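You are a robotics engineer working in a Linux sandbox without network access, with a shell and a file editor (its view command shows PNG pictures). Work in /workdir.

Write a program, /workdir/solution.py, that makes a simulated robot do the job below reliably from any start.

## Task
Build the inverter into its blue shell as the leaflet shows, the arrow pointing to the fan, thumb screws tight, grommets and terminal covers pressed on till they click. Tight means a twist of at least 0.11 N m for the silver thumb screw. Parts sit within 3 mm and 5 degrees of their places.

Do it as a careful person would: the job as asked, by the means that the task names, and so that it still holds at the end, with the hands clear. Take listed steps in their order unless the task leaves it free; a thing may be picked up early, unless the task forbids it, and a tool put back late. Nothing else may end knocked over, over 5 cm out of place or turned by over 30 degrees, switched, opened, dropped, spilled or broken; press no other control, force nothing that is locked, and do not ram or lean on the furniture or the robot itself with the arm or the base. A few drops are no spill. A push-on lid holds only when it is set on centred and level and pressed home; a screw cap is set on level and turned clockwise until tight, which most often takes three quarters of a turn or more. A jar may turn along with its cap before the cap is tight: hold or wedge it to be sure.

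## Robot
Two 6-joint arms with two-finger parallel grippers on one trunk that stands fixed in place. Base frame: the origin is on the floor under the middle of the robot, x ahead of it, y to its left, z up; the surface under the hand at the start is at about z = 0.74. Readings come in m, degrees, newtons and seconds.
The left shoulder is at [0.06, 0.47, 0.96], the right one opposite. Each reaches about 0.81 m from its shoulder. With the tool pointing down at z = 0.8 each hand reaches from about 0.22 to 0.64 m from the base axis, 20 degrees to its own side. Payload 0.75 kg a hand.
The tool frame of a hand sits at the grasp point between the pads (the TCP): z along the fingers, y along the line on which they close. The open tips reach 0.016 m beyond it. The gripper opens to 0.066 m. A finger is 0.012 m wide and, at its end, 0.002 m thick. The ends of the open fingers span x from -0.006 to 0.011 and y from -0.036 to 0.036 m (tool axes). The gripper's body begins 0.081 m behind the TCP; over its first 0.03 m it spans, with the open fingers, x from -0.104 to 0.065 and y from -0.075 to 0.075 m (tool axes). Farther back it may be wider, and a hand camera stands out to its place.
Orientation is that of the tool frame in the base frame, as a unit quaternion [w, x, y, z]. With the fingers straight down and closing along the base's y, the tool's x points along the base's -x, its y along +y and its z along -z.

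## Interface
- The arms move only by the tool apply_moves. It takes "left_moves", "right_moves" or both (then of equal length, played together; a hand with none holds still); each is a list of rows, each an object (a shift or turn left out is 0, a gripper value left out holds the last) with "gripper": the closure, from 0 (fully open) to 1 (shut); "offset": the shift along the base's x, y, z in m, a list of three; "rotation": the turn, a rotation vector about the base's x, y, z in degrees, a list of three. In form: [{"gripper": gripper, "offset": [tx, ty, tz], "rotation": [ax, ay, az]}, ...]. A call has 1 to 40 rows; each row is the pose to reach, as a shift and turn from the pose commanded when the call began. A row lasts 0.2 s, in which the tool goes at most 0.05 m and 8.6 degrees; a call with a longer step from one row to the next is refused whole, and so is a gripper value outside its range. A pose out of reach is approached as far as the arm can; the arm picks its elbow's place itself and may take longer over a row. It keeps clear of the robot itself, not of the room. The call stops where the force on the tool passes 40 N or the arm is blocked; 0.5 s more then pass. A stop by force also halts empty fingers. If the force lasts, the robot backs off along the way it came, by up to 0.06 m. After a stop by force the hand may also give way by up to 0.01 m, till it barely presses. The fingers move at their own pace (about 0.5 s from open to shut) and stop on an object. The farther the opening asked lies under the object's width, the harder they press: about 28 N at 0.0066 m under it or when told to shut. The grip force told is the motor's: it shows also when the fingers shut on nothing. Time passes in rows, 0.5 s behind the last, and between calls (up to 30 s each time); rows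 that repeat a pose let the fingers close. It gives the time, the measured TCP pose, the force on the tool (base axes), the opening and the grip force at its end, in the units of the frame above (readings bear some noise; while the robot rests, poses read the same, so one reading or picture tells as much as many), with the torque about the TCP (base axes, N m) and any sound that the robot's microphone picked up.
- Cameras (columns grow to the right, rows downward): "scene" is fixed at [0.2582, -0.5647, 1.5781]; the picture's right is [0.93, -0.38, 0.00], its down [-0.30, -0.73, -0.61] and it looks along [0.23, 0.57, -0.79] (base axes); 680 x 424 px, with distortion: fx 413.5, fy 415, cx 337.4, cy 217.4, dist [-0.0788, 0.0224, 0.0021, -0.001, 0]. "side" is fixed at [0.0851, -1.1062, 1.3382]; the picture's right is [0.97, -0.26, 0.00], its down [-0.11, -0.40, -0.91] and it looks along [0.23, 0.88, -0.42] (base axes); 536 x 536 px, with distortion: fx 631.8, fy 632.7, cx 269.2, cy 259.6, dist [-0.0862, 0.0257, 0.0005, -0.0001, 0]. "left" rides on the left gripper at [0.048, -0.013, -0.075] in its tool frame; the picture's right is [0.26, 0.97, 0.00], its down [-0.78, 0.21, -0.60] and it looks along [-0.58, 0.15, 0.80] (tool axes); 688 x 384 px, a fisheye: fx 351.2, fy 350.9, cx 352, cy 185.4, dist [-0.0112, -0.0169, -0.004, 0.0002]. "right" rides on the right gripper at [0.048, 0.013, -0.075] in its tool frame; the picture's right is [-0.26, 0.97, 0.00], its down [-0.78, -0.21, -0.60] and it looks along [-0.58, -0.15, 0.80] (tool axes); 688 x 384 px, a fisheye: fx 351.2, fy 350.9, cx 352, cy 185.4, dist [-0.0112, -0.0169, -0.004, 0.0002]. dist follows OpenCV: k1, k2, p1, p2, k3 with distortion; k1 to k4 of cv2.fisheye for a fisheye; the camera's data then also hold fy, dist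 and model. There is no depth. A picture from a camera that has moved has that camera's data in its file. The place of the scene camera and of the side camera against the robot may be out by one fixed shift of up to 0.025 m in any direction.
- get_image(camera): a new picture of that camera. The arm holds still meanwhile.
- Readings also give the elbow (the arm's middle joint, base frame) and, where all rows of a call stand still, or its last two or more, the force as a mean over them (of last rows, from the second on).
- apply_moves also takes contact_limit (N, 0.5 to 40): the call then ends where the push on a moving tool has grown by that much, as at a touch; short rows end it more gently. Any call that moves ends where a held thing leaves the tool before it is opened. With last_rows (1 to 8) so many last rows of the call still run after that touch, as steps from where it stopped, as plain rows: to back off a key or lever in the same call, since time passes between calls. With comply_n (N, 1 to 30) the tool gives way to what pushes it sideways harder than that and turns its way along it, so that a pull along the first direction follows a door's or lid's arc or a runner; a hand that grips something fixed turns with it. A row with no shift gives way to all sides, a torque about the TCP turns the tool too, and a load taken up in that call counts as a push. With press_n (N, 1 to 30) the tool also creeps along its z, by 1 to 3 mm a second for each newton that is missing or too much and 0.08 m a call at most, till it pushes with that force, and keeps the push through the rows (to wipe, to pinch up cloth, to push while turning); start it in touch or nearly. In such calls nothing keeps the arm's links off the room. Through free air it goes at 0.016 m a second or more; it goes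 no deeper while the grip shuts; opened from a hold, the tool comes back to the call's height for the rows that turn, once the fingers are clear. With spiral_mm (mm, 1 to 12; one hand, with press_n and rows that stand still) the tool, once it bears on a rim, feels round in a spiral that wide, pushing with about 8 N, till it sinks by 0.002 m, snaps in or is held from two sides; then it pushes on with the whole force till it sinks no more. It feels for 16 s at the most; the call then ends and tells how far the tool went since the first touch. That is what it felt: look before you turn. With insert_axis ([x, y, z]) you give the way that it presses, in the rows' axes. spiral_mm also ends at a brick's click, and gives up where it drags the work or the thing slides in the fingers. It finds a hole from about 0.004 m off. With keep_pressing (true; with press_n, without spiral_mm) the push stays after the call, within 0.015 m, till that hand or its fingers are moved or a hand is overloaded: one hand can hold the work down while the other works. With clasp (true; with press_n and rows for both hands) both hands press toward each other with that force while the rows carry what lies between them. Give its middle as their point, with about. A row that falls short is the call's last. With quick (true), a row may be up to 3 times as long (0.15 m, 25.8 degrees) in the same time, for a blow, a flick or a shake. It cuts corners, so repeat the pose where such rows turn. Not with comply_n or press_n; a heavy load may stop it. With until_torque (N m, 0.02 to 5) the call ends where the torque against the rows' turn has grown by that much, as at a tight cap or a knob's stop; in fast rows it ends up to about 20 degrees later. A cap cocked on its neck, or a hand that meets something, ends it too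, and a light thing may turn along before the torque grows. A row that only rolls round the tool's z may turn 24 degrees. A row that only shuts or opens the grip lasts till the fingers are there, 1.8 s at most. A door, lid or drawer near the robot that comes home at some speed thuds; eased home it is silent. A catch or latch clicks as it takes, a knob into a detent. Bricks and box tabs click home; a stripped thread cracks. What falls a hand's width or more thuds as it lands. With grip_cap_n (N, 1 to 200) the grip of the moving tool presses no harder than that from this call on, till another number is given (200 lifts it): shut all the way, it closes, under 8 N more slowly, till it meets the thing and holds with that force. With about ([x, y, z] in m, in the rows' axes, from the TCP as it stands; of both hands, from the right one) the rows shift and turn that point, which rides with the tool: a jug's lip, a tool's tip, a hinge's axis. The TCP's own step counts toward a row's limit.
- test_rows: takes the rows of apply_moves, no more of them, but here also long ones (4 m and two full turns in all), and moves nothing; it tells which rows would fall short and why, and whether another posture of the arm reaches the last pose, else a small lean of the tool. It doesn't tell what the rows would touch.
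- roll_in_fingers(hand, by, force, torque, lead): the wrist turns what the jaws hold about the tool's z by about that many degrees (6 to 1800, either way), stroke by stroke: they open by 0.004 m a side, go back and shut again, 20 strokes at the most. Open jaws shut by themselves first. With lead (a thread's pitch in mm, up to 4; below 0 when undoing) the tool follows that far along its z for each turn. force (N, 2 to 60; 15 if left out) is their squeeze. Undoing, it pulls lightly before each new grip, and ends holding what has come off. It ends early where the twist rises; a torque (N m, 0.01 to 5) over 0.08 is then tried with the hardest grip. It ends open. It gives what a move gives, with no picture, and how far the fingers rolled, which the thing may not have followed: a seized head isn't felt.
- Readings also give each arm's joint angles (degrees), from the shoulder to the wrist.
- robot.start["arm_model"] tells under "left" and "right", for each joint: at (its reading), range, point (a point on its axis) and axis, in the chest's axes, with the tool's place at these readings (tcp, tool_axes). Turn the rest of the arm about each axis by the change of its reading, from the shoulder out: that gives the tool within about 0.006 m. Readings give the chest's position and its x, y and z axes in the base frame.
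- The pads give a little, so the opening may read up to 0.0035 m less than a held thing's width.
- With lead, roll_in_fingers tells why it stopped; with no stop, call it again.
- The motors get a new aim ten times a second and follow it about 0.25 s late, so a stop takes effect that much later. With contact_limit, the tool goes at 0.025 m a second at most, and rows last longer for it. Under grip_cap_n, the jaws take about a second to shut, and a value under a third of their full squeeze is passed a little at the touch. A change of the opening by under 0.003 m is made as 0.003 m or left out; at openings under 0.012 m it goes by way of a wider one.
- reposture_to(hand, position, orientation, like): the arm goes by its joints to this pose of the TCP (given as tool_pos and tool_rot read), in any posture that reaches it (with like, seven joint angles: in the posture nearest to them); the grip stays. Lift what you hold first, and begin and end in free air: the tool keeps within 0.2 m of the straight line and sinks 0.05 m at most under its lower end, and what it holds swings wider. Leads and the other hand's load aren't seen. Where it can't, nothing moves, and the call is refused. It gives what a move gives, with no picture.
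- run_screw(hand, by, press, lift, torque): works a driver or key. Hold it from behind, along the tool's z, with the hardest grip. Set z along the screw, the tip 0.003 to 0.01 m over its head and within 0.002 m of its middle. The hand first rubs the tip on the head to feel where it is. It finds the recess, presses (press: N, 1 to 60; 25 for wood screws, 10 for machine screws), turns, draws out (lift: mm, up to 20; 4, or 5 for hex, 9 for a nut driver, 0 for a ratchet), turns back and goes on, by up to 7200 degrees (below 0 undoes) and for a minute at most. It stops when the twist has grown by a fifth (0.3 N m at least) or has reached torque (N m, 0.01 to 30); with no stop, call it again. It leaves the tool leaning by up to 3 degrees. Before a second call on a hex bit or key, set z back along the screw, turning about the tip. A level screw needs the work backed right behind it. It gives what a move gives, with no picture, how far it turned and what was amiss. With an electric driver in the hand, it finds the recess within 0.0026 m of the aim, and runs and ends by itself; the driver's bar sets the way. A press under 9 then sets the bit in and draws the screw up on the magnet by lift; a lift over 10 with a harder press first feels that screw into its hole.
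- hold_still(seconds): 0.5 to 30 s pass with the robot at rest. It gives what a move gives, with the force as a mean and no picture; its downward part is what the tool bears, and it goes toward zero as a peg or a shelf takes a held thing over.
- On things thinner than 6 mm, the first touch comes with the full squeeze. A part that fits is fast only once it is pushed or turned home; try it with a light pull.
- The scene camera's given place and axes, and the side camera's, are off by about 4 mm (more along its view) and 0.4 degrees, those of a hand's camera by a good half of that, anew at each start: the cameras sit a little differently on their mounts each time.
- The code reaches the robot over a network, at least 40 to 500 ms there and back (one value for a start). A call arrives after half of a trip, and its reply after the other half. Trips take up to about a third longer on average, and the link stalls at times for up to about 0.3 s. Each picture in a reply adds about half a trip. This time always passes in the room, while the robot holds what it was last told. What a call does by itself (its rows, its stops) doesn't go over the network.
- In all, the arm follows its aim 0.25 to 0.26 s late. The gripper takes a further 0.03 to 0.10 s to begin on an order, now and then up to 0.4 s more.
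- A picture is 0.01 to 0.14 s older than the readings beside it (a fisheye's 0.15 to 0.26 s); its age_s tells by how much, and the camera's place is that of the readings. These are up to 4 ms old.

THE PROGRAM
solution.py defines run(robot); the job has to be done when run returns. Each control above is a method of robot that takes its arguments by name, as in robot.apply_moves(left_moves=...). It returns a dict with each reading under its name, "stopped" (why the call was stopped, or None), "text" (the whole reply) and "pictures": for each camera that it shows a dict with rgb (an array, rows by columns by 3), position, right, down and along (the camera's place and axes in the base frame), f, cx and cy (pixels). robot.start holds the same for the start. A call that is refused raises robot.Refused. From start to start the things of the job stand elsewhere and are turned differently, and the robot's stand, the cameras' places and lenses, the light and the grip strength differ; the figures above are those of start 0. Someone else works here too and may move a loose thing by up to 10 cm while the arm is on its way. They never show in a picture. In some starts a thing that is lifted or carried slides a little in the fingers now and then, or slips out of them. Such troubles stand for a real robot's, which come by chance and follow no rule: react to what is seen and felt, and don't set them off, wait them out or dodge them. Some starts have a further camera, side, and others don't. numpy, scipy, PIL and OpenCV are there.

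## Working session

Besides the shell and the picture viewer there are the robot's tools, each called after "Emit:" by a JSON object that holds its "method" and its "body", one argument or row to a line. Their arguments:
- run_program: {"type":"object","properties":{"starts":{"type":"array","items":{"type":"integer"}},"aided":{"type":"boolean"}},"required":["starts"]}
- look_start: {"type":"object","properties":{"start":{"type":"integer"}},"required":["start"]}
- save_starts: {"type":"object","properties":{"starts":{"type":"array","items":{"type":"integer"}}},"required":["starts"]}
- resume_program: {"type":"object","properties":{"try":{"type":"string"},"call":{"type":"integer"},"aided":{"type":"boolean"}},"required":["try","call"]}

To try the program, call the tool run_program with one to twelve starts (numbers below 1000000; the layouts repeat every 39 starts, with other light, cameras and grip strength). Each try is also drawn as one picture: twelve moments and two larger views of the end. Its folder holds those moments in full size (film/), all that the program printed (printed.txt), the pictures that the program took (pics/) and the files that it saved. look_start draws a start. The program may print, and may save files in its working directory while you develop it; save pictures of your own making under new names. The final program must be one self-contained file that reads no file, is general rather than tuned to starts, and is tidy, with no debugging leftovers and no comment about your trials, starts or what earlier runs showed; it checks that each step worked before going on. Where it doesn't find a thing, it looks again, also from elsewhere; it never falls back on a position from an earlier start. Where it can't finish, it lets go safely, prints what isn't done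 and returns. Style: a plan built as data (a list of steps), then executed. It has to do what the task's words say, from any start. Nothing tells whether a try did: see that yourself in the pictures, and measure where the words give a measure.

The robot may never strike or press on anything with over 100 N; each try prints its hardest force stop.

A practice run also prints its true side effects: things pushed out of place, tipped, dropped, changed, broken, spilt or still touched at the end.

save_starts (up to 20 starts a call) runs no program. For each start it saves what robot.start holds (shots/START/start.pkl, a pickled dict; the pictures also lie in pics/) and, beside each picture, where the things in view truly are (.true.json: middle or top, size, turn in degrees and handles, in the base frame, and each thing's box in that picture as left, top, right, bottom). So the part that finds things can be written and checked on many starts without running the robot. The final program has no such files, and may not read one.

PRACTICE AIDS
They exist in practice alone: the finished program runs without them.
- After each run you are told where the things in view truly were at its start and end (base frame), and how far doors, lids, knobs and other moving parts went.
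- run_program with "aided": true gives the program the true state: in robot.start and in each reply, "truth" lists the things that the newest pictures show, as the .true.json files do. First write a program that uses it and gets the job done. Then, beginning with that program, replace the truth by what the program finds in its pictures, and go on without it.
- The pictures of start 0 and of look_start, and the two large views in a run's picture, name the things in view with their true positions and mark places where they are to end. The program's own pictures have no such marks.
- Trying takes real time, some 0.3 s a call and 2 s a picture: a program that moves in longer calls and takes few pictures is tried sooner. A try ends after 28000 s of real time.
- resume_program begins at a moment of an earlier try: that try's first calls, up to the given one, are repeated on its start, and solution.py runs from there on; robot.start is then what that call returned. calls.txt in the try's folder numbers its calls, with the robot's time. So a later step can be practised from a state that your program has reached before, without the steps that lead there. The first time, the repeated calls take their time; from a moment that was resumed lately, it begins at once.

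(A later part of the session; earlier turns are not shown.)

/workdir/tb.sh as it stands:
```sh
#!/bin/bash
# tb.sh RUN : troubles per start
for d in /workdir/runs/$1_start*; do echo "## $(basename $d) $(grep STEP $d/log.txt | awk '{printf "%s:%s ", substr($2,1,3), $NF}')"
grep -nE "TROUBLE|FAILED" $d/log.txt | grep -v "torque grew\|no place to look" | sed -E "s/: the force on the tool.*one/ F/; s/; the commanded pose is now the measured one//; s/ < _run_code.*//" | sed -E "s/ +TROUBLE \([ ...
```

```bash
cd /workdir && cat src/i_cell.py; cat ed.py; cat exp/hook.py
```

```text
# ---------------------------------------------------------------- the robot at its bench

EASY = np.array([30, 10, 80, 0, 80, 0])
PARKED = np.array([8, -14, 121, 0, 73, 0])
JOINT_SPARE = np.array([5, 2.5, 10, 15, 5, 12])
SLIP = carried(pose(PINCH), doubt([2.5, 0.3, 2.5], [1, 8, 1]))  # how a held part may slide, in the tool frame
DECOY = Shape([box((-20, 20), (-20, 20), (0, 15), "any")])
GAZES = np.array([turn(Z, b) @ turn(Y, 180 - s) @ turn(Z, r) for s in (8, 20, 32, 44) for b in range(0, 360, 20) for r in range(0, 360, 20)])


def hand(gap):
    return [(fingers(round(gap)), np.eye(4)), (HAND_BODY, np.eye(4))]


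def room(pieces, T, scenery, far=0.01):
    """How far the pieces (shapes and their poses in a frame at T) keep from the scenery, up to `far`."""
    for (shape, own), (other, there) in itertools.product(pieces, scenery):
        if far > -0.01:
            far = min(far, separation(shape, T @ own, other, there, max(far, 0.0)))
    return far


def headroom(pieces, T):
    """How far the pieces keep above the bench."""
    return min(apply(T @ own, shape.corners)[:, 2].min() for shape, own in pieces) - TABLE


def vacated(view, thing, screens):
    """Whether a picture shows bare bench well within where a thing's main paint should be."""
    grid, eye = np.mgrid[3:view.size[0]:6, 3:view.size[1]:6].T, view.T[:3, 3]
    rays = view.rays(grid) @ view.T[:3, :3].T
    far, solid, _ = thing.shape.cast(apply(inv(thing.pose), eye), rays @ thing.pose[:3, :3])
    own = (thing.shape.paints[solid] == thing.shape.paints[0]) & (view.clear[3::6, 3::6].ravel() > 0)
    for other, T in screens:
        own[own] = other.cast(apply(inv(T), eye), rays[own] @ T[:3, :3])[0] > far[own]
    step = 6 * norm(thing.middle - eye) / view.f[0]
    own = cv2.erode(np.uint8(own.reshape(grid.shape[:2])), np.ones((1 + 2 * int(np.ceil(0.004 / step)),) * 2)) > 0
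    bare = own & (cv2.blur(view.shows("bench"), (9, 9))[3::6, 3::6] > 200)
    return bare.sum() > max(0.15 * own.sum(), (0.01 / step) ** 2)


def effort(arm, T, weight=0):
    """How much harder than at ease it is for an arm to work at each of many tool poses; infinite where it cannot.

    Far out, the shoulder is too weak to lift a `weight`. Poses like those at which work has lately been `spoilt` count as harder.
    """
    q = arm.joints_for_all(T)
    _, shoulder, elbow, twisted, pitch, roll = np.moveaxis(q, -1, 0)
    moment = (1.2 + weight) * np.linalg.norm(T[..., :2, 3] - arm.chain.shoulder[:2], axis=-1)
    moment += 3.65 * UPPER_ARM * np.sin(np.radians(shoulder + CROOK)) + 2 * FOREARM * np.sin(np.radians(shoulder + elbow))
    inside = ((q > JOINT_RANGE[0] + JOINT_SPARE) & (q < JOINT_RANGE[1] - JOINT_SPARE)).all(axis=-1)
    over = np.maximum(0, [(shoulder - 56) / 8, (shoulder - 63) / 1.2, (58 - elbow) / 15, np.minimum((48 - elbow) / 4, 3.5),
                          (elbow - 145) / 15, (35 - pitch) / 18, (pitch - 105) / 12, (abs(twisted) - 45) / 45, (abs(roll) - 130) / 25,
                          np.sign(weight) * np.minimum((moment - 2.37) / 0.022, 5)])
    on_deck = ((T[..., 0, :] @ HAND_BULK < 0.22) & (T[..., 2, :] @ HAND_BULK < 0.885)).any(axis=-1)
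    failed = sum(1.5 * np.exp(-(((T - S)[..., :2, 1:] / (0.2, 0.2, 0.02)) ** 2).sum(axis=(-1, -2))) for S in arm.spoilt)
    return np.where(inside & (T[..., 2, 2] < -0.35) & ~on_deck, (over ** 2).sum(axis=0) + failed, np.inf)


def spaced(arm, stops):
    """Joints in steps of one row along straight runs between the stops, easing off at both ends."""
    stops = np.array(stops)
    fine = np.vstack([np.linspace(a, b, 8, endpoint=False) for a, b in zip(stops, stops[1:])] + [stops[-1]])
    poses = [arm.chain.forward(q) for q in fine]
    rows = np.cumsum([0] + [max(np.divide(gap_between(a, b), (0.035, 7.0))) + 1e-6 for a, b in zip(poses, poses[1:])])
    marks = np.linspace(0, rows[-1], int(rows[-1]) + 2)[1:]
    marks = np.r_[marks[0] / 3, marks[:-1], marks[-1] - marks[0] * np.array([0.45, 0.15, 0])]
    return list(np.array([np.interp(marks, rows, column) for column in fine.T]).T)


class Cell:
    """The arms, the things, and the ways of the hands between them."""

    def __init__(self, robot):
        self.robot, self.belief, self.things = robot, Belief(), []
        self.bench = Frame(self.belief, None, np.eye(4), doubt(0, 0))
        self.arms = [Arm(robot, side, self.belief) for side in ("left", "right")]
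        self.arms[0].partner, self.arms[1].partner = self.arms[::-1]
        self.bounds, self.decoys, self.attempt = [], [], None

    def add(self, kind):
        self.things.append(Thing(self.belief, kind))
        return self.things[-1]

    def all(self, kind):
        return [t for t in self.things if t.kind is kind]

    def one(self, kind):
        return self.all(kind)[0]

    @property
    def unsure(self):
        """Whether something tall stands in an unknown place."""
        return any(thing.lost and thing.shape.high[2] > 0.04 for thing in self.things)

    def riders(self, thing):
        """A thing and all that is built into it."""
        return [thing] + [r for t in self.things if t.parent is thing for r in self.riders(t)]

    def scenery(self, without=()):
        """The shapes and poses of all that a hand may run into. What has been built in is taken to be just in its seat."""
        things = [(t.shape, t.pose if t.seat is None else self.one(LOWER).pose @ t.seat) for t in self.things if t not in without]
        return [(shape, T) for shape, T in things if T[2, 3] > 0] + self.bounds[1:] + [(DECK, np.eye(4))]

    def miss(self, thing):
        """Note that a thing could not be had. A small one is looked for anew if it may have rolled; in the end it is taken for a decoy."""
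        thing.misses += 1
        if thing.kind.small and thing.rest and (thing.rest.lying or thing.misses % 3 == 0):
            self.decoys += [(DECOY, flat(*thing.middle[:2], 0))] * (thing.misses % 3 == 0)
            thing.lose()

    # ---- looking

    def observe(self, arm, *doubted, only=None):
        """Take a picture and measure the things near the hand in it. The load and the `doubted` may have shifted.

        With empty hands, work stops if a large thing has gone from its place, unless it has been found just there again before.
        """
        view = arm.take(arm.picture())
        self.measure_in(view, only or self.things, doubted)
        for thing in () if arm.busy or arm.partner.busy else view.missed:
            movable = thing.rest and thing.shape.radius > 0.04 and thing.kind not in (RACK, STAND)
            refound = any(norm(haunt - thing.middle) < 0.008 for haunt in thing.haunts[-1:])
            if movable and not refound and vacated(view, thing, self.screening(thing, view.T[:3, 3])):
                thing.lose()
                raise Trouble("the %s has been moved" % thing.name)
        return view

    def measure_in(self, view, things, doubted=()):
        eye, load = view.frame.pose[:3, 3], view.arm.load
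        view.fits, view.missed = {}, {}
        for thing in sorted(things, key=lambda t: (t is not load, t not in doubted, -t.shape.radius)):
            ray, size = thing.middle - eye, thing.shape.radius
            if thing.watched and norm(ray) < 0.3 + size and angle_between(ray, view.T[:3, 2]) < 60 + np.degrees(size / norm(ray)):
                jolt = carried(inv(thing.T), SLIP) if thing is load else thing.play() if thing in doubted or thing.kind is LOWER else None
                least = thing.kind.least + (0.15 if jolt is None and thing.kind.small else 0)
                screens = self.screening(thing, eye)
                aspects = [(thing.shape, screens, least)]
                if thing.kind.face and angle_between(-ray, thing.pose[:3, 2]) < 50:
                    whole = thing is not load and (thing.kind is not SCREW or thing.rest is not None and thing.rest.lying)
                    aspects = [(thing.kind.face, screens + [(view.fingers, view.arm.tool.pose)], 0.5)] + aspects * whole
                for aspect in aspects:
                    fit, believed = measure(view, thing, *aspect, jolt=jolt)
                    if believed:
                        break
                (view.fits if believed else view.missed)[thing] = fit

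    def screening(self, thing, eye):
        """The things that may stand between the eye and this one."""
        ray, screens = thing.middle - eye, []
        for other in self.things:
            to = other.middle - eye
            aside = norm(to - ray * np.clip(to @ ray / (ray @ ray), 0, 1))
            if other is not thing and other.watched and aside < other.shape.radius + thing.shape.radius:
                screens.append((other.shape, other.pose))
        return screens

    def look_at(self, target, distance, *doubted, unlike=None, arms=None):
        """Observe a point from the easiest free place; with `unlike`, from another side than in that picture."""
        options = []
        for arm in arms or self.arms:
            eyes = pose(target) @ GAZES @ shift(z=-distance)
            T = eyes @ turn(X, -10) @ inv(arm.camera.T)
            q = arm.joints_for_all(T)
            cost = effort(arm, T) + (np.arccos(-GAZES[:, 2, 2]) / 0.44) ** 2 + (((q - arm.q) / (200, 200, 200, 90, 200, 200)) ** 2).sum(axis=1)
            cost += arm.busy * 1e3 + (self.bounds == []) * 1e3 * np.maximum(0, T[:, 0, 3] - 0.57)
            if unlike is not None:
                cost += 4 * np.maximum(0, 1 - np.linalg.norm(eyes[:, :3, 3] - unlike.T[:3, 3], axis=1) / (0.7 * distance))
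            options += [(cost[k], arm, T[k]) for k in np.argsort(cost)[:150] if cost[k] < 100]
        safe = 0.07 if self.unsure else 0.035
        for _, arm, T in sorted(options, key=lambda option: option[0]):
            if headroom(hand(FINGER_TRAVEL), T) > safe and room(hand(FINGER_TRAVEL), T, self.scenery(), 0.02) > 0.015:
                self.travel(arm, T, None if arm.load else FINGER_TRAVEL)
                return self.observe(arm, *doubted)
        if distance < 0.23:
            return self.look_at(target, distance + 0.04, *doubted, unlike=unlike, arms=arms)
        raise Blind("there is no place to look from")

    # ---- moving

    def route(self, arm, goal, lowest):
        """Joints by which the hand and its load get to a goal through free air, crossing no lower than `lowest`."""
        other = arm.partner
        scenery = self.scenery(self.riders(arm.load) if arm.load else ()) + [(shape, other.tool.pose) for shape, _ in hand(other.gap)]
        pieces = hand(arm.gap) + ([(arm.load.shape, arm.load.T)] if arm.load else [])

        def room_at(q):
            T = arm.pose_at(q)
            return room(pieces, T, scenery, min(0.02, headroom(pieces, T)))

        def raised(q, height):
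            T = arm.pose_at(q)
            inward = unit((arm.chain.shoulder - T[:3, 3]) * (1, 1, 0))
            tries = (arm.joints_for(pose(height * (Z + k * inward)) @ T) for k in ((0.8, 0.4, 0) if q[2] < 55 else (0, 0.4, 0.8, -0.6)))
            return next((r for r in tries if r is not None and room_at(r) > min(0.012, room_at(q))), q)

        start, best = arm.q, (-1.0, None)
        ends = room_at(start), room_at(goal)
        tops = [arm.pose_at(q)[2, 3] for q in (start, goal)]
        for level, via in [(z, []) for z in (0, 0.83, 0.86, 0.89, 0.93, 0.98) if z >= lowest] + [(z, [EASY]) for z in (0.9, 1.0)]:
            stops = [raised(q, level - z) if level > z + 0.01 else q for q, z in zip((start, goal), tops)]
            between = [np.r_[(start + goal)[0] / 2, q[1:3] - 15, q[3:5], (start + goal)[5] / 2] for q in via]
            path = spaced(arm, [start, stops[0]] + between + [stops[1], goal])
            worst = 1.0
            for k, q in enumerate(path[:-1]):
                need = min(0.015, ends[0] + 0.002 * k, ends[1] + 0.002 * (len(path) - 2 - k)) - MM
                worst = min(worst, room_at(q) - need)
                if worst < best[0]:
                    break
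            if worst >= 0:
                return path
            best = max(best, (worst, path), key=lambda pair: pair[0])
        if best[0] < -0.008:
            raise Trouble("the %s hand has no free way" % arm.side)
        return best[1]

    def travel(self, arm, T, gap=None):
        """Take a hand to a pose, round all that is known to be in the way."""
        goal = arm.reach(T)
        if not arm.partner.busy:
            self.park(arm.partner)
        self.go(arm, goal, gap)

    def go(self, arm, goal, gap=None):
        """Far out, the joints' friction may pass for a blow. So a stopped hand tries once more, higher up and closer in."""
        load = arm.load
        for last, lowest in enumerate((0.86 * self.unsure, 0.89)):
            arm.regain_aim()
            try:
                return arm.steer(self.route(arm, goal, lowest), gap)
            except Stopped:
                if last or arm.load is not load:
                    raise

    def park(self, arm):
        if np.abs(arm.q - PARKED)[:5].max() > 5:
            self.go(arm, np.r_[PARKED[:5], arm.q[5] / 2])
def sub(f,a,b,n=1):
    f='/workdir/src/'+f+'.py' if '/' not in f and '.' not in f else f
    s=open(f).read(); assert a in s,(f,a); assert n!=1 or s.count(a)==1,(f,a,s.count(a)); open(f,'w').write(s.replace(a,b))
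def cut(f,a,b,new):
    f='/workdir/src/'+f+'.py' if '/' not in f and '.' not in f else f
    s=open(f).read(); i=s.index(a); j=s.index(b,i+1) if b else len(s); open(f,'w').write(s[:i]+new+s[j:])
import pickle,time as _time,traceback,glob,sys
np.set_printoptions(linewidth=200,precision=1,suppress=True)
SIX=np.array([1e3,1e3,1e3,57.3,57.3,57.3])
NOTE=['']; COUNT=[0]; LOG=open('log.txt','w'); CALLS={'n':0,'t':0,'truth':[]}; KEEP=True; CELL=[None]
def say(*a): print(*a,file=LOG); LOG.flush()
def note(*a): NOTE[0]=' '.join(str(x) for x in a); say(f'== t={CALLS["t"]:.0f} c={CALLS["n"]} cpu={_time.process_time():.0f}',NOTE[0])
def short(t): return {'lower shell':'low','upper shell':'up','circuit board':'board','thermal pad':'pad','fan end':'fan','outlet end':'out','grommet':'gro','thumb screw':'scr','red cover':'red','black cover':'blk'}.get(t.name,t.name)+(str(CELL[0].all(t.kind).index(t)) if t.kind.count>1 else '')
def true_near(t):
    key=t.name.split()[-1] if t.kind in(BOARD,PAD,SCREW,RED_COVER,BLACK_COVER) else t.name.split()[0]
    c=[x for x in CALLS['truth'] if key in x['name']]
    if not c: return ''
    x=min(c,key=lambda x:norm(np.array(x['centre'])-t.middle)); return f"true{(np.array(x['centre'])*1e3).round()} y{x['yaw']} t{x['tilt']}"
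def true_off(t):
    key=t.name.split()[-1] if t.kind in(BOARD,PAD,SCREW,RED_COVER,BLACK_COVER) else t.name.split()[0]
    c=[x for x in CALLS['truth'] if key in x['name']]; L=[x for x in CALLS['truth'] if 'lower' in x['name']]
    if not c or not L or t.seat is None: return true_near(t)
    x=min(c,key=lambda x:norm(np.array(x['centre'])-t.middle)); L=L[0]
    d=apply(turn(Z,-L['yaw']),np.subtract(x['centre'],L['centre']))+LOWER.shape.middle-apply(t.seat,t.shape.middle)
    return f"TRUEOFF{d*1e3} y{(x['yaw']-L['yaw']+45)%90-45:.0f} t{x['tilt']}"
def where(t): return f'{short(t)}{(t.middle*1e3).round()} y{heading(t.pose[:3,0]):.0f} t{angle_between(t.pose[:3,2],Z):.0f}' if not t.lost else short(t)+' lost'
class Spy:
    def __init__(s,robot): s.r=robot; s.start=robot.start; s.Refused=robot.Refused
    def __getattr__(s,name):
        def call(**k):
            try: r=getattr(s.r,name)(**k)
            except s.Refused as e: say('   !! REFUSED',name,e); CALLS['n']+=1; raise
            CALLS['n']+=1; CALLS['t']=r.get('time',CALLS['t'])
            if CALLS['t']>LIMIT: raise SystemError('time limit')
            if name=='get_image': CALLS['truth']=r.get('truth',[])
            extra=[l for l in r['text'].split('\n') if l and not l.startswith(('time','left_','right_','left joints','right joints','chest','stops so far','truth'))]
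            if extra and name!='get_image': say('   !!',r.get('time'),' | '.join(extra)[:300])
            return r
        return call
def _overlay(view,items,scale=1.5):
    im=cv2.resize((255*(view.rgb[:,:,::-1]/255.)**.75).astype(np.uint8),None,fx=scale,fy=scale,interpolation=cv2.INTER_CUBIC)
    for shape,T,col in items:
        Tc=inv(view.T)@T; P=apply(Tc,shape.samples[shape.outline(inv(Tc)[:3,3]),:3]); uv=((view.pixels(P[P[:,2]>.01])+.5)*scale).astype(int)
        uv=uv[(uv>=0).all(1)&(uv<im.shape[1::-1]).all(1)]; im[uv[:,1],uv[:,0]]=col
    return im
def around(owner,name):
    def deco(f):
        old=getattr(owner,name) if owner else globals()[name]
        new=lambda *a,**k: f(old,*a,**k)
        setattr(owner,name,new) if owner else globals().__setitem__(name,new)
    return deco
@around(Cell,'observe')
def _(old,self,arm,*a,**k):
    before={t:t.pose for t in self.things}; tool=arm.tool.pose
    v=old(self,arm,*a,**k); COUNT[0]+=1; v.n=COUNT[0]
    def mv(t): return norm((apply(inv(arm.tool.pose)@t.pose,t.shape.middle)-apply(inv(tool)@before[t],t.shape.middle)))*1e3
    say(f' o{COUNT[0]} {arm.side[0]} '+' '.join(f'{short(t)}:{f.cover:.2f}/{mv(t):.1f}' for t,f in v.fits.items())+' | '+' '.join(f'{short(t)}:{f.cover:.2f}({f.seen})' for t,f in v.missed.items() if f.seen>12))
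    pickle.dump(dict(T=v.T,M=arm.camera.T,gap=arm.gap,side=arm.side,things=[(t.name,t.pose) for t in self.things],fits=[self.things.index(t) for t in v.fits],missed=[self.things.index(t) for t in v.missed],note=NOTE[0],time=CALLS['t'],tool=arm.tool.pose,load=arm.load and self.things.index(arm.load),pic=CALLS['pic'],greys=arm.greys,truth=CALLS['truth'],bounds=[([o.corners*1e3 for o in sh.solids],T) for sh,T in self.bounds]),open(f'o{COUNT[0]:03d}.pkl','wb'))
    return v
@around(Arm,'take')
def _(old,self,picture): CALLS['pic']=dict(picture,rgb=cv2.imencode('.png',picture['rgb'],[16,1])[1]); return old(self,picture)
N=[0]; NUD=open('nudges.txt','w'); STE=open('steers.txt','w')
@around(Arm,'settle')
def _(old,self,goal,spot,*a,**k):
    N[0]=0; r=old(self,goal,spot,*a,**k); say(f' s n={N[0]} left={r:.2f}',-twist(inv(self.tool.pose@spot)@goal)*SIX); return r
@around(Arm,'nudge')
def _(old,self,step):
    q=self.q; old(self,step); N[0]+=1; NUD.write(' '.join(f'{x:.3f}' for x in np.r_[N[0],step,self.q-q,self.bias,self.drag])+'\n'); NUD.flush()
@around(Arm,'steer')
def _(old,self,path,gap=None,free=True):
    q=self.q; b=self.bias.copy(); d=self.drag.copy(); old(self,path,gap,free); late=path[-1]-([q]+list(path))[len(path)//2]
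    if free: STE.write(self.side+' '+(short(self.load) if self.load else '-')+' '+' '.join(f'{x:.3f}' for x in np.r_[path[-1],late,self.q-path[-1],b,d])+'\n'); STE.flush()
def _trouble(self,*a):
    Exception.__init__(self,*a); say('   TROUBLE',a,'@',' < '.join(f.name for f in traceback.extract_stack()[-2:-14:-1] if f.name not in('_','<lambda>')))
Trouble.__init__=_trouble
@around(None,'search')
def _(old,views,kind,*a):
    r=old(views,kind,*a); say('  search',kind.name,' '.join(f'{m.score:.2f}/{m.gain*1e6:.0f}@{m.T[0,3]:.3f},{m.T[1,3]:.3f}' for m in r)); return r
@around(None,'inspect')
def _(old,cell,thing,kind,spot,level):
    note('inspect',thing.name,spot*1e3,level); old(cell,thing,kind,spot,level); say('  ->',where(thing),true_near(thing))
@around(None,'oriented')
def _(old,views,thing,T):
    say('  match',thing.name,round(sys._getframe(2).f_locals['found'].score,2)); return old(views,thing,T)
@around(None,'locate_case')
def _(old,cell):
    c=cell.one(LOWER); w=where(c); old(cell); say('  located',w,'->',where(c),true_near(c))
@around(Cell,'measure_in')
def _(old,self,view,things,*a):
    old(self,view,things,*a)
    if sys._getframe(2).f_code.co_name=='inspect': say('  fit',[round(f.cover,2) for f in view.fits.values()],[round(f.cover,2) for f in view.missed.values()])
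@around(None,'close_in')
def _(old,cell,leg):
    a=leg.arm; note('take',where(leg.thing),a.side,'tilt',slant(leg.grasp),'w',leg.grasp.width,'q',a.joints_for(leg.pick@leg.grasp.T)); old(cell,leg)
    say('  shut',f'{a.gap:.1f}',twist(inv(leg.thing.pose@leg.grasp.T@TIPS)@a.tool.pose@TIPS)*SIX,where(leg.thing),true_near(leg.thing))
@around(None,'lift')
def _(old,cell,leg):
    old(cell,leg); say('  inhand',f'{leg.arm.gap:.1f}',twist(leg.grasp.T@leg.thing.T)*SIX)
@around(Berth,'approach')
def _(old,self):
    note('bring',short(self.thing),'to','seat' if self.site.seat is not None else 'bench' if self.host is self.cell.bench else 'strip',(self.host.pose@self.place)[:3,3]*1e3,'q',self.arm.joints_for(self.goal(0))); old(self)
def _state(b,tag): say(f'  {tag}',b.off*SIX,'F',b.arm.force,f'gap {b.arm.gap:.1f}')
@around(Berth,'aim')
def _(old,self):
    p=self.place; old(self); t=self.thing
    say('  aim',twist(inv(p)@self.place)[:2]*1e3,'inhand',twist(self.arm.leg.grasp.T@t.T)*SIX,where(t),true_near(t))
@around(Berth,'enter')
def _(old,self,h): old(self,h); _state(self,f'entered {h}')
@around(Berth,'sink')
def _(old,self,h): r=old(self,h); _state(self,f'sunk {r}'); return r
@around(None,'press')
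def _(old,b,home,point,most,*a):
    arm=b.arm; play=arm.play; row=[]
    def spy(*a,**k):
        try: play(*a,**k)
        finally: row.append(f'{arm.force@b.axis:.0f}/{norm(arm.force):.0f}:{1e3*b.axis@(apply(arm.tool.pose,point)-apply(home,point)):.1f}')
    arm.play=spy
    try: return old(b,home,point,most,*a)
    finally: del arm.play; say('  press',most,' '.join(row),b.clicked)
@around(None,'poke')
def _(old,b): note('poke',short(b.thing)); old(b)
@around(Berth,'seen')
def _(old,self):
    r=old(self); say('  result',short(self.thing),r,self.off*SIX,true_off(self.thing)); return r
@around(None,'wind')
def _(old,arm,angle,*a):
    q5=arm.q[5]; T0=arm.tool.pose; r=old(arm,angle,*a); say(f'  wind {angle:.0f}',r,f'got {abs(arm.q[5]-q5):.0f} gap {arm.gap:.1f} moved',(arm.tool.pose-T0)[:3,3]*1e3); return r
@around(None,'bears_twist')
def _(old,arm): r=old(arm); say('  bears',r); return r
@around(None,'review')
def _(old,cell,thing):
    if thing.berth: note('review',short(thing)); old(cell,thing)
@around(None,'retilt')
def _(old,cell,leg): note('retilt',slant(leg.opener),'->',slant(leg.grasp)); old(cell,leg)
@around(None,'put_back')
def _(old,cell,arm): note('put back',short(arm.load),twist(arm.leg.grasp.T@arm.load.T)*SIX); old(cell,arm)
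@around(None,'take_head')
def _(old,b,angle): r=old(b,angle); say('  head',b.off[:3]*1e3,true_off(b.thing)); return r
@around(Berth,'rub')
def _(old,self,*a): h=self.off[2]*1e3; old(self,*a); _state(self,f'rub {a[0]} from {h:.1f}')
@around(None,'slide')
def _(old,cell,move):
    note('slide to',move.leg.place[:2,3],round(heading(move.leg.place[:3,0])),len(move.sweep)); old(cell,move); say('  slid',where(move.leg.thing),true_near(move.leg.thing))
@around(None,'seek')
def _(old,cell,thing): note('seek',short(thing)); r=old(cell,thing); say('  sought',where(thing),true_near(thing)); return r
# ---- checkpoints
def _names():
    K=[k for k in globals().values() if isinstance(k,Kind)]; return {k.name:k for k in K},[s for st in PLAN for s in st.seats]
def checkpoint(cell):
    K,seats=_names(); F=cell.belief.frames
    if any(a.load for a in cell.arms): return
    d=dict(P=cell.belief.P,bounds=[([o.corners*1e3 for o in sh.solids],T,sh.spacing*1e3) for sh,T in cell.bounds],count=COUNT[0],skip=MINE,n=CALLS['n'],time=CALLS['t'],
      frames=[(f.T,F.index(f.parent) if f.parent else None) for f in F],
      things=[(t.name,next((i for i,r in enumerate([*t.kind.rests,*t.kind.fallen]) if r is t.rest),None),next((i for i,s in enumerate(seats) if s is t.seat),None),t.watched,t.haunts) for t in cell.things],
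      arms=[(a.joints.offset,a.q,a.aim,a.aim_known,a.bias,a.drag,a.greys) for a in cell.arms])
    pickle.dump(d,open(f'ck{CALLS["n"]:04d}.pkl','wb')); say('CHECKPOINT',CALLS['n'],CALLS['t'])
def restore(cell,d):
    K,seats=_names()
    for name,r,s,w,ls in d['things']:
        t=cell.add(K[name]); t.rest=None if r is None else [*t.kind.rests,*t.kind.fallen][r]; t.seat=None if s is None else seats[s]; t.watched=w; t.haunts=ls
    F=cell.belief.frames
    for f,(T,p) in zip(F,d['frames']): f.T=T; f.parent=None if p is None else F[p]
    for a,x in zip(cell.arms,d['arms']): a.joints.offset,a.joints.q,a.aim,a.aim_known,a.bias,a.drag,a.greys=x
    up=cell.one(UPPER)
    if up.seat is not None: up.T=up.seat@shift(x=twist(inv(up.seat)@up.T)[0]); up.watched=False; cell.one(LOWER).shape=joined([cell.one(LOWER),up])
    cell.belief.P=d['P']; cell.bounds=[(Shape([Solid(o,'any') for o in sh],sp),T) for sh,T,sp in d['bounds']]; COUNT[0]=d['count']; CALLS['n']=d['n']
@around(None,'stand_case')
def _(old,cell,*a): checkpoint(cell); note('plan'); old(cell,*a)
@around(None,'fetch')
def _(old,cell,step): checkpoint(cell); return old(cell,step)
RESUME=[None]
@around(None,'calibrate')
def _(old,cell):
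    CELL[0]=cell
    if not RESUME[0]: old(cell)
@around(None,'survey')
def _(old,cell):
    if RESUME[0]: return restore(cell,RESUME[0])
    old(cell); note('surveyed',' '.join(where(t) for t in cell.things))
SKIP=eval(open('/workdir/exp/skip.txt').read())
@around(None,'carry_out')
def _(old,cell,stances,steps):
    name=steps[0].kind.name
    if name in MINE: return
    if name+'/2' in MINE: steps[0].seats=steps[0].seats[1:3]; steps[0].__dict__.pop('fitting',None)
    TROUBLES[0]=0
    try: old(cell,stances,steps)
    except (Trouble,Enough,cell.robot.Refused) as e: print('FAILED',name,e); say('FAILED',name,e); TROUBLES[0]=-9; clear_away(cell)
    say('STEP',name,f'{CALLS["t"]:.0f}')
class Enough(Exception): pass
TROUBLES=[0]
@around(None,'clear_away')
def _(old,cell):
    TROUBLES[0]+=1
    if TROUBLES[0]>5 and sys._getframe(2).f_code.co_name=='carry_out': raise Enough('enough')
    old(cell)
_print=print
def print(*a,**k):
    if k or not str(a[0]).startswith(('Done','Trying')): _print(*a,**k)
MINE=[]; LIMIT=4600
@around(None,'run')
def _(old,robot):
    if robot.start['time']>0:
        for f in sorted(glob.glob('/workdir/runs/*/ck*.pkl'))[::-1]:
            d=pickle.load(open(f,'rb'))
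            if all(np.abs(np.delete(robot.start[s+'_joint angles'],2)-x[1]).max()<.6 for s,x in zip(('left','right'),d['arms'])) and abs(d['time']-robot.start['time'])<3: RESUME[0]=d; say('resumed',f); break
        else: print('no checkpoint',robot.start['time']); return
        robot.start['pictures']=pickle.load(open('/workdir/shots/0/start.pkl','rb'))['pictures']
    else:
        for s,names in SKIP.items():
            if norm(np.subtract(pickle.load(open(f'/workdir/shots/{s}/start.pkl','rb'))['left_tool_pos'],robot.start['left_tool_pos']))<1e-3: MINE.extend(names)
    if RESUME[0]: MINE.extend(RESUME[0].get('skip',[]))
    try:
        old(Spy(robot)); CALLS['truth']=robot.get_image(camera='scene').get('truth',[])
        for t in CELL[0].things:
            if t.seat is not None: say('FINAL',short(t),true_off(t))
    except Exception: say(traceback.format_exc()); print(traceback.format_exc()[-300:])
    import resource; note('end rss',resource.getrusage(0).ru_maxrss//1024)
@around(None,'find_bore')
def _(old,view,hole,expected):
    r=old(view,hole,expected); e=apply(inv(hole),view.T[:3,3]); say('  bore',r[:2]*1e3,'expected',apply(inv(hole),expected)[:2]*1e3,f'a{angle_between(e,Z):.0f} d{norm(e)*1e3:.0f}'); return r
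@around(Berth,'touch_down')
def _(old,self):
    T=self.thing.T; old(self); say('  touch',twist(inv(T)@self.thing.T)[:3]*1e3,where(self.thing),true_near(self.thing))
```

```bash
cd /workdir && W=230 ./tb.sh 055 | cut -c1-230 | head -120
```

```text
## 055_start196 lin:231 fan:487 out:678 
181: dropped @insert<slide_in< +239
## 055_start198 lin:242 fan:400 out:487 
118: a place is out of the left arm's reach @reach<line<wipe<lay_liner<
138: dropped @insert<slide_in<
## 055_start201 lin:350 fan:673 out:814 
150: liner has left the fingers @check_load<approach<lay_liner<
204: dropped @insert<retilt<pick<fetch<
328: dropped @insert<slide_in<
## 055_start203 lin:337 fan:477 out:653 
157: a place is out of the left arm's reach @reach<line<wipe<lay_liner<
226: dropped @insert<slide_in<
## 055_start206 lin:322 fan:531 out:723 
144: a place is out of the left arm's reach @reach<line<wipe<lay_liner<
238: dropped @insert<slide_in<
## 055_start208 lin:436 fan:814 out:914 
148: liner has been moved @observe<sight<close_in<pick<shift_part<set_aside<stand_case
## 055_start213 lin:396 fan:496 out:559 
101: grommet is not where it was @sight<close_in<pick<shift_part<set_aside<stand_case<
## 055_start215 lin:497 fan:825 out:1147 
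209: dropped @insert<retilt<pick<fetch<
269: fingers did not shut on the fan end as they should @close_in<pick<fetch< +279
317: dropped @insert<slide_in<
333: no way to bring the outlet end @fetch<
## 055_start219 lin:267 fan:410 out:466 
## 055_start222 lin:346 fan:584 out:757 
167: a place is out of the left arm's reach @reach<line<wipe<lay_liner<
184: fan end has left the fingers @check_load<lift<pick<fetch<
209: dropped @insert<slide_in<
251: fingers did not shut on the fan end as they should @close_in<pick<shift_part<fetch<
259: fan end lies otherwise than it seemed @close_in<pick<shift_part<fetch<
268: fan end is not where it was @sight<close_in<pick<shift_part<fetch<
288: fingers did not shut on the fan end as they should @close_in<pick<shift_part<fetch<
289:FAILED fan end enough
303: dropped @insert<slide_in<
```

```bash
cd /workdir && sed -n 176,290p runs/055_start222/log.txt | cut -c1-210
```

```text
== t=346 c=171 cpu=63 plan
CHECKPOINT 171 346.1
== t=346 c=171 cpu=64 take fan[ 468. -253.  771.] y179 t3 right tilt 0 w 16.6 q [24.7 34.2 93.9  6.8 49.5 20.6]
 o64 r fan:0.72/0.6 low:0.99/0.7 up:0.90/0.7 rack:0.61/0.7 out:0.50/0.7 blk:0.83/1.1 | 
 o65 r fan:0.74/0.7 low:0.80/0.7 rack:0.64/0.7 out:0.52/0.6 blk:0.85/0.9 | up:0.36(22)
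 s n=1 left=0.81 [ 0.8 -0.2 -0.4  0.   0.   0.3]
  shut 15.1 [ 0.8  0.1 -0.3  0.   0.   0.3] fan[ 468. -253.  771.] y179 t3 true[ 470. -249.  771.] y180.0 t88
 o66 r fan:0.38/4.6 low:1.00/0.4 up:0.66/0.9 rack:0.56/0.5 out:0.47/0.6 | 
   TROUBLE ('the fan end has left the fingers',) @ check_load < lift < pick < fetch < carry_out < run
 o67 l low:0.89/1.0 strip:0.99/1.3 stand:0.93/0.9 scr0:0.73/1.1 gro0:0.97/0.9 | 
  located low[419. -11. 770.] y-1 t0 -> low[419. -11. 770.] y-1 t0 true[418.  -7. 769.] y0.0 t0
== t=372 c=184 cpu=66 seek fan
 o68 r low:0.85/0.8 strip:0.86/1.1 up:0.83/1.3 rack:0.66/1.0 out:0.47/1.0 | 
  search fan end 0.87/2376@0.466,-0.260
== t=382 c=187 cpu=67 inspect fan end [ 465.8 -255.1  770.5] 0.0
 o69 r low:0.96/0.5 rack:0.58/0.2 out:0.49/0.2 blk:0.92/0.7 | 
 o70 r up:0.57/0.6 rack:0.67/0.6 out:0.41/0.6 red:0.97/0.7 scr1:0.49/0.5 | 
  match fan end 0.84
  fit [0.76] []
  -> fan[ 468. -254.  770.] y179 t3 true[ 469. -249.  771.] y180.0 t87
  sought fan[ 468. -254.  770.] y179 t3 true[ 469. -249.  771.] y180.0 t87
CHECKPOINT 191 389.4
== t=389 c=191 cpu=69 plan
CHECKPOINT 191 389.4
== t=389 c=191 cpu=70 take fan[ 468. -254.  770.] y179 t3 right tilt -20 w 16.6 q [ 29.7  27.1 110.7 -14.9  24.3  43.6]
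 o71 r fan:0.73/1.4 low:0.95/0.5 up:0.82/0.5 rack:0.62/0.4 out:0.47/0.4 blk:0.96/0.4 | 
 o72 r fan:0.73/0.2 low:0.94/0.4 rack:0.59/0.2 out:0.46/0.2 blk:0.77/0.4 | 
 s n=1 left=0.17 [-0.1 -0.   0.   0.3  0.1 -0. ]
  shut 15.1 [-0.2  0.   0.1  0.3  0.1 -0.1] fan[ 468. -254.  771.] y179 t3 true[ 469. -249.  771.] y180.0 t87
 o73 r fan:0.77/0.7 low:0.99/0.7 rack:0.58/0.3 out:0.39/0.3 blk:0.76/0.5 | 
  inhand 15.1 [-0.3 -0.2 -0.1  1.   0.4  0.1]
 o74 r low:0.80/0.7 up:0.92/0.6 out:0.38/0.3 | rack:0.28(90)
DROPPED fan end rack
   TROUBLE ('dropped',) @ insert < slide_in < carry_out < run < <module> < _run_code
 o75 r low:0.78/0.4 strip:1.00/0.5 stand:1.00/0.5 gro0:0.99/0.4 | scr3:0.44(155)
  located low[419. -11. 770.] y-1 t0 -> low[419. -11. 770.] y-1 t0 true[418.  -7. 769.] y0.0 t0
== t=423 c=208 cpu=73 seek fan
 o76 r up:0.80/0.2 out:0.45/0.1 red:0.97/0.5 scr1:0.56/0.4 | rack:0.28(191)
  search fan end 0.57/1474@0.497,-0.295
== t=428 c=210 cpu=73 inspect fan end [ 497.9 -290.4  770.5] 0.0
 o77 r up:0.74/0.1 rack:0.52/0.2 out:0.34/0.2 red:0.98/0.2 scr1:0.63/0.4 | 
 o78 r low:0.62/2.0 up:0.88/0.7 rack:0.46/0.8 out:0.60/0.8 red:0.97/0.8 blk:0.87/1.1 | 
  match fan end 0.67
  fit [0.38] []
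  -> fan lost true[ 507. -283.  768.] y136.0 t41
  search fan end 0.57/1419@0.500,-0.292
== t=434 c=214 cpu=75 inspect fan end [ 501.  -287.5  773.6] 0.0031
 o79 r up:0.91/0.5 rack:0.42/0.4 out:0.54/0.4 red:1.00/0.5 blk:0.90/0.5 scr1:0.60/0.5 | 
 o80 r up:0.87/0.9 out:0.42/1.1 red:0.97/1.1 blk:0.90/1.2 scr1:1.00/1.0 | rack:0.27(102)
  match fan end 0.68
  fit [] [0.11]
  -> fan lost true[ 507. -283.  768.] y136.0 t41
 o81 r low:0.75/1.1 strip:0.98/1.0 rack:0.54/0.7 out:0.61/0.7 | 
  search fan end 0.37/1700@0.497,-0.292 -0.06/-133@0.551,-0.313
== t=448 c=220 cpu=78 inspect fan end [ 497.9 -287.4  770.5] 0.0
 o82 r low:0.96/0.3 out:0.44/0.5 blk:0.92/0.6 | rack:0.39(111)
 o83 r strip:0.94/1.3 up:0.93/0.9 rack:0.44/0.9 out:0.37/0.9 red:1.00/1.1 scr1:0.60/0.8 | 
  match fan end 0.7
  fit [] [0.23]
  -> fan lost true[ 507. -283.  768.] y136.0 t41
  search fan end 0.36/1619@0.497,-0.292
== t=457 c=224 cpu=80 inspect fan end [ 498.  -287.5  773.5] 0.003
 o84 r up:0.80/0.7 rack:0.47/0.1 out:0.37/0.1 red:0.98/0.3 scr1:0.67/0.4 | 
 o85 r low:0.76/1.5 out:0.47/0.6 red:0.95/0.4 blk:0.79/0.3 | rack:0.35(89)
  match fan end 0.44
  fit [0.62] []
  -> fan[ 509. -285.  761.] y135 t51 true[ 507. -283.  768.] y136.0 t41
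  sought fan[ 509. -285.  761.] y135 t51 true[ 507. -283.  768.] y136.0 t41
CHECKPOINT 228 466.1
== t=466 c=228 cpu=82 plan
CHECKPOINT 228 466.1
== t=466 c=228 cpu=84 take fan[ 509. -285.  761.] y135 t51 right tilt -38 w 38.8 q [ 23.3  46.1  74.1  -1.8  70.8 -22.3]
 o86 r fan:0.30/0.7 rack:0.48/0.8 out:0.31/0.8 red:0.95/0.8 | 
 o87 r fan:0.50/0.5 rack:0.47/0.5 out:0.40/0.5 red:0.88/0.4 | 
 s n=8 left=8.27 [ 2.1 -1.2 -6.6 -0.5 -0.8  0. ]
   TROUBLE ('the fingers did not shut on the fan end as they should',) @ close_in < pick < shift_part < fetch < carry_out < run
 o88 l low:0.88/0.7 strip:0.99/1.2 stand:0.93/0.5 scr0:0.78/0.6 gro0:0.99/0.4 | 
  located low[419. -11. 770.] y-1 t0 -> low[419. -11. 770.] y-1 t0 true[418.  -7. 769.] y0.0 t0
CHECKPOINT 246 500.9
== t=501 c=246 cpu=86 plan
CHECKPOINT 246 500.9
== t=501 c=246 cpu=88 take fan[ 509. -285.  760.] y135 t51 right tilt -38 w 38.8 q [ 23.6  46.3  74.   -2.2  70.8 -21.6]
 o89 r fan:0.46/12.4 rack:0.49/0.6 out:0.42/0.5 red:0.97/0.7 | 
   TROUBLE ('the fan end lies otherwise than it seemed',) @ close_in < pick < shift_part < fetch < carry_out < run
 o90 l low:0.90/0.7 strip:0.99/1.3 stand:0.93/0.8 scr0:0.76/0.7 gro0:0.99/0.6 | 
  located low[419. -11. 770.] y-1 t0 -> low[419. -11. 770.] y-1 t0 true[418.  -7. 769.] y0.0 t0
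CHECKPOINT 252 521.5
== t=522 c=252 cpu=89 plan
CHECKPOINT 252 521.5
== t=522 c=252 cpu=91 take fan[ 500. -276.  761.] y135 t51 right tilt 60 w 38.8 q [ 20.7  32.1 101.4   8.7  37.1 149.5]
 o91 r fan:0.40/0.9 low:0.80/0.8 strip:0.93/0.9 up:0.80/1.3 rack:0.67/1.0 out:0.56/1.1 scr1:0.57/1.1 | 
 o92 r low:0.65/0.6 strip:0.68/0.5 up:0.82/0.4 rack:0.52/0.4 out:0.57/0.4 red:0.96/0.5 | fan:0.15(195) scr1:0.25(57)
   TROUBLE ('the fan end is not where it was',) @ sight < close_in < pick < shift_part < fetch < carry_out
 o93 r low:0.82/0.4 strip:0.98/0.5 scr0:0.88/0.5 scr3:0.61/0.5 gro1:0.98/0.7 | 
  located low[419. -11. 770.] y-1 t0 -> low[419. -11. 770.] y-1 t0 true[418.  -7. 769.] y0.0 t0
== t=548 c=260 cpu=94 seek fan
 o94 r low:0.92/0.8 strip:0.96/0.7 up:0.90/1.0 rack:0.55/0.7 out:0.47/0.8 red:0.92/0.8 | 
  search fan end 0.53/1455@0.493,-0.290
== t=553 c=262 cpu=94 inspect fan end [ 494.2 -285.2  770.5] 0.0
 o95 r strip:0.91/0.8 up:0.97/0.5 rack:0.53/0.4 out:0.54/0.3 blk:0.87/0.2 | 
 o96 r up:0.96/0.5 rack:0.45/0.8 out:0.80/0.8 red:0.98/0.9 blk:0.87/0.9 scr1:0.57/0.7 | 
  match fan end 0.48
  fit [0.57] []
  -> fan[ 501. -270.  752.] y136 t56 true[ 498. -274.  768.] y137.0 t45
  sought fan[ 501. -270.  752.] y136 t56 true[ 498. -274.  768.] y137.0 t45
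CHECKPOINT 266 560.2
== t=560 c=266 cpu=96 plan
CHECKPOINT 266 560.2
== t=560 c=266 cpu=98 take fan[ 501. -270.  752.] y136 t56 right tilt -60 w 38.8 q [ 22.8  36.5  93.4   4.7  45.1 -26.4]
 o97 r fan:0.47/3.3 rack:0.46/0.9 out:0.72/0.9 red:0.97/0.9 | 
 o98 r fan:0.33/1.4 out:0.47/0.5 red:0.72/0.5 | rack:0.29(34)
 s n=2 left=10.03 [-2.9  4.   8.   0.1  0.4 -0. ]
   TROUBLE ('the fingers did not shut on the fan end as they should',) @ close_in < pick < shift_part < fetch < carry_out < run
FAILED fan end enough
STEP fan end 584
```

```bash
cd /workdir && sed -n 135,152p runs/055_start201/log.txt | cut -c1-210; echo; sed -n 140,160p runs/055_start208/log.txt | cut -c1-210
```

```text
  match thumb screw 0.95
  fit [0.82] []
  -> scr2[257.  63. 747.] y30 t90 true[261.  61. 747.] y-149.0 t90
  sought scr2[257.  63. 747.] y30 t90 true[261.  61. 747.] y-149.0 t90
CHECKPOINT 116 248.2
== t=248 c=116 cpu=55 take liner[469. 397. 759.] y90 t1 left tilt 0 w 0.8 q [ 10.7  26.7 113.1  -0.   38.2 100.2]
 o47 l liner:0.94/0.3 board:0.60/0.6 stand:0.58/0.3 gro2:0.96/0.5 | pad:0.00(71)
 o48 l liner:0.95/0.3 board:0.50/0.4 gro2:0.95/0.3 | stand:0.19(37) pad:0.00(77)
 s n=0 left=0.78 [ 0.1  0.8  0.4  0.1 -0.1 -0.2]
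  shut 0.0 [ 0.1  0.8  0.5  0.1 -0.1 -0.4] liner[469. 397. 759.] y90 t1 true[475. 395. 758.] y-90.0 t0
 o49 l liner:0.98/0.5 board:0.51/0.1 stand:0.44/0.1 gro2:0.95/0.2 | pad:0.00(76)
  inhand 0.0 [ 0.1  0.1 -1.   0.5  0.1  0. ]
MISPLACE -0.003
== t=266 c=124 cpu=55 bring liner to seat [435.6 132.1 743.3] q [ 42.4  43.5  80.8   4.5  58.5 126.1]
 o50 l low:0.97/1.2 strip:0.75/1.2 scr1:0.64/1.2 scr2:0.62/1.1 scr3:0.70/1.2 gro3:0.98/1.8 | liner:0.00(43)
   TROUBLE ('the liner has left the fingers',) @ check_load < approach < lay_liner < carry_out
 o51 l low:0.76/1.1 strip:0.75/1.1 scr1:0.69/1.2 scr3:0.58/1.2 | 
  located low[436. 132. 770.] y87 t0 -> low[436. 132. 770.] y87 t0 true[440. 129. 769.] y87.0 t0

 o49 l gro2:0.61/0.1 low:0.77/0.4 strip:0.99/0.4 up:0.83/0.6 scr2:0.51/0.4 | 
 s n=1 left=0.35 [-0.1  0.3  2.1  0.3  0.   0.6]
  entered 0.0 [0.  0.4 0.3 0.4 0.1 0.6] F [ 0.   1.4 -1.5] gap 13.2
 o50 l gro2:0.68/0.1 low:0.76/0.4 strip:1.00/0.3 up:0.86/0.6 scr2:0.50/0.4 | 
  sunk True [0.  0.7 0.  0.6 0.1 0.7] F [ 0.   1.4 -1.5] gap 13.2
 o51 l gro2:0.90/1.4 low:0.73/0.6 strip:0.97/0.4 up:0.77/0.8 scr2:0.60/0.5 scr3:0.62/0.6 | scr0:0.43(21)
  result gro2 True [-0.7  1.5 -0.6  0.1  0.   0. ] true[323. -49. 749.] y48.0 t0
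== t=278 c=133 cpu=60 take gro3[421. 199. 749.] y-0 t0 left tilt 0 w 15 q [ 38.9  37.   94.1  -3.1  47.8 -49.4]
   TROUBLE ('the liner has been moved',) @ observe < sight < close_in < pick < shift_part < set_aside < stand_case
 o52 l low:0.89/0.9 strip:1.00/0.9 stand:0.77/1.0 gro3:0.78/1.0 | 
  located low[555.  86. 770.] y4 t0 -> low[555.  86. 770.] y4 t0 true[555.  84. 769.] y4.0 t0
== t=294 c=138 cpu=61 seek liner
 o53 l low:0.83/0.5 strip:0.94/0.8 board:0.44/0.7 gro3:1.00/0.7 | stand:0.37(131) pad:0.00(138)
  search liner 0.94/10416@0.523,0.347
== t=298 c=140 cpu=62 inspect liner [523.5 347.1 758. ] -0.0
 o54 l low:0.91/0.7 strip:0.96/0.9 board:0.40/0.4 scr1:0.52/0.6 gro3:0.99/0.6 | stand:0.31(123) pad:0.00(117)
  match liner 0.94
  fit [0.57] []
  -> liner[524. 349. 759.] y90 t3 true[525. 345. 758.] y-90.0 t0
  sought liner[524. 349. 759.] y90 t3 true[525. 345. 758.] y-90.0 t0
CHECKPOINT 142 301.0
```

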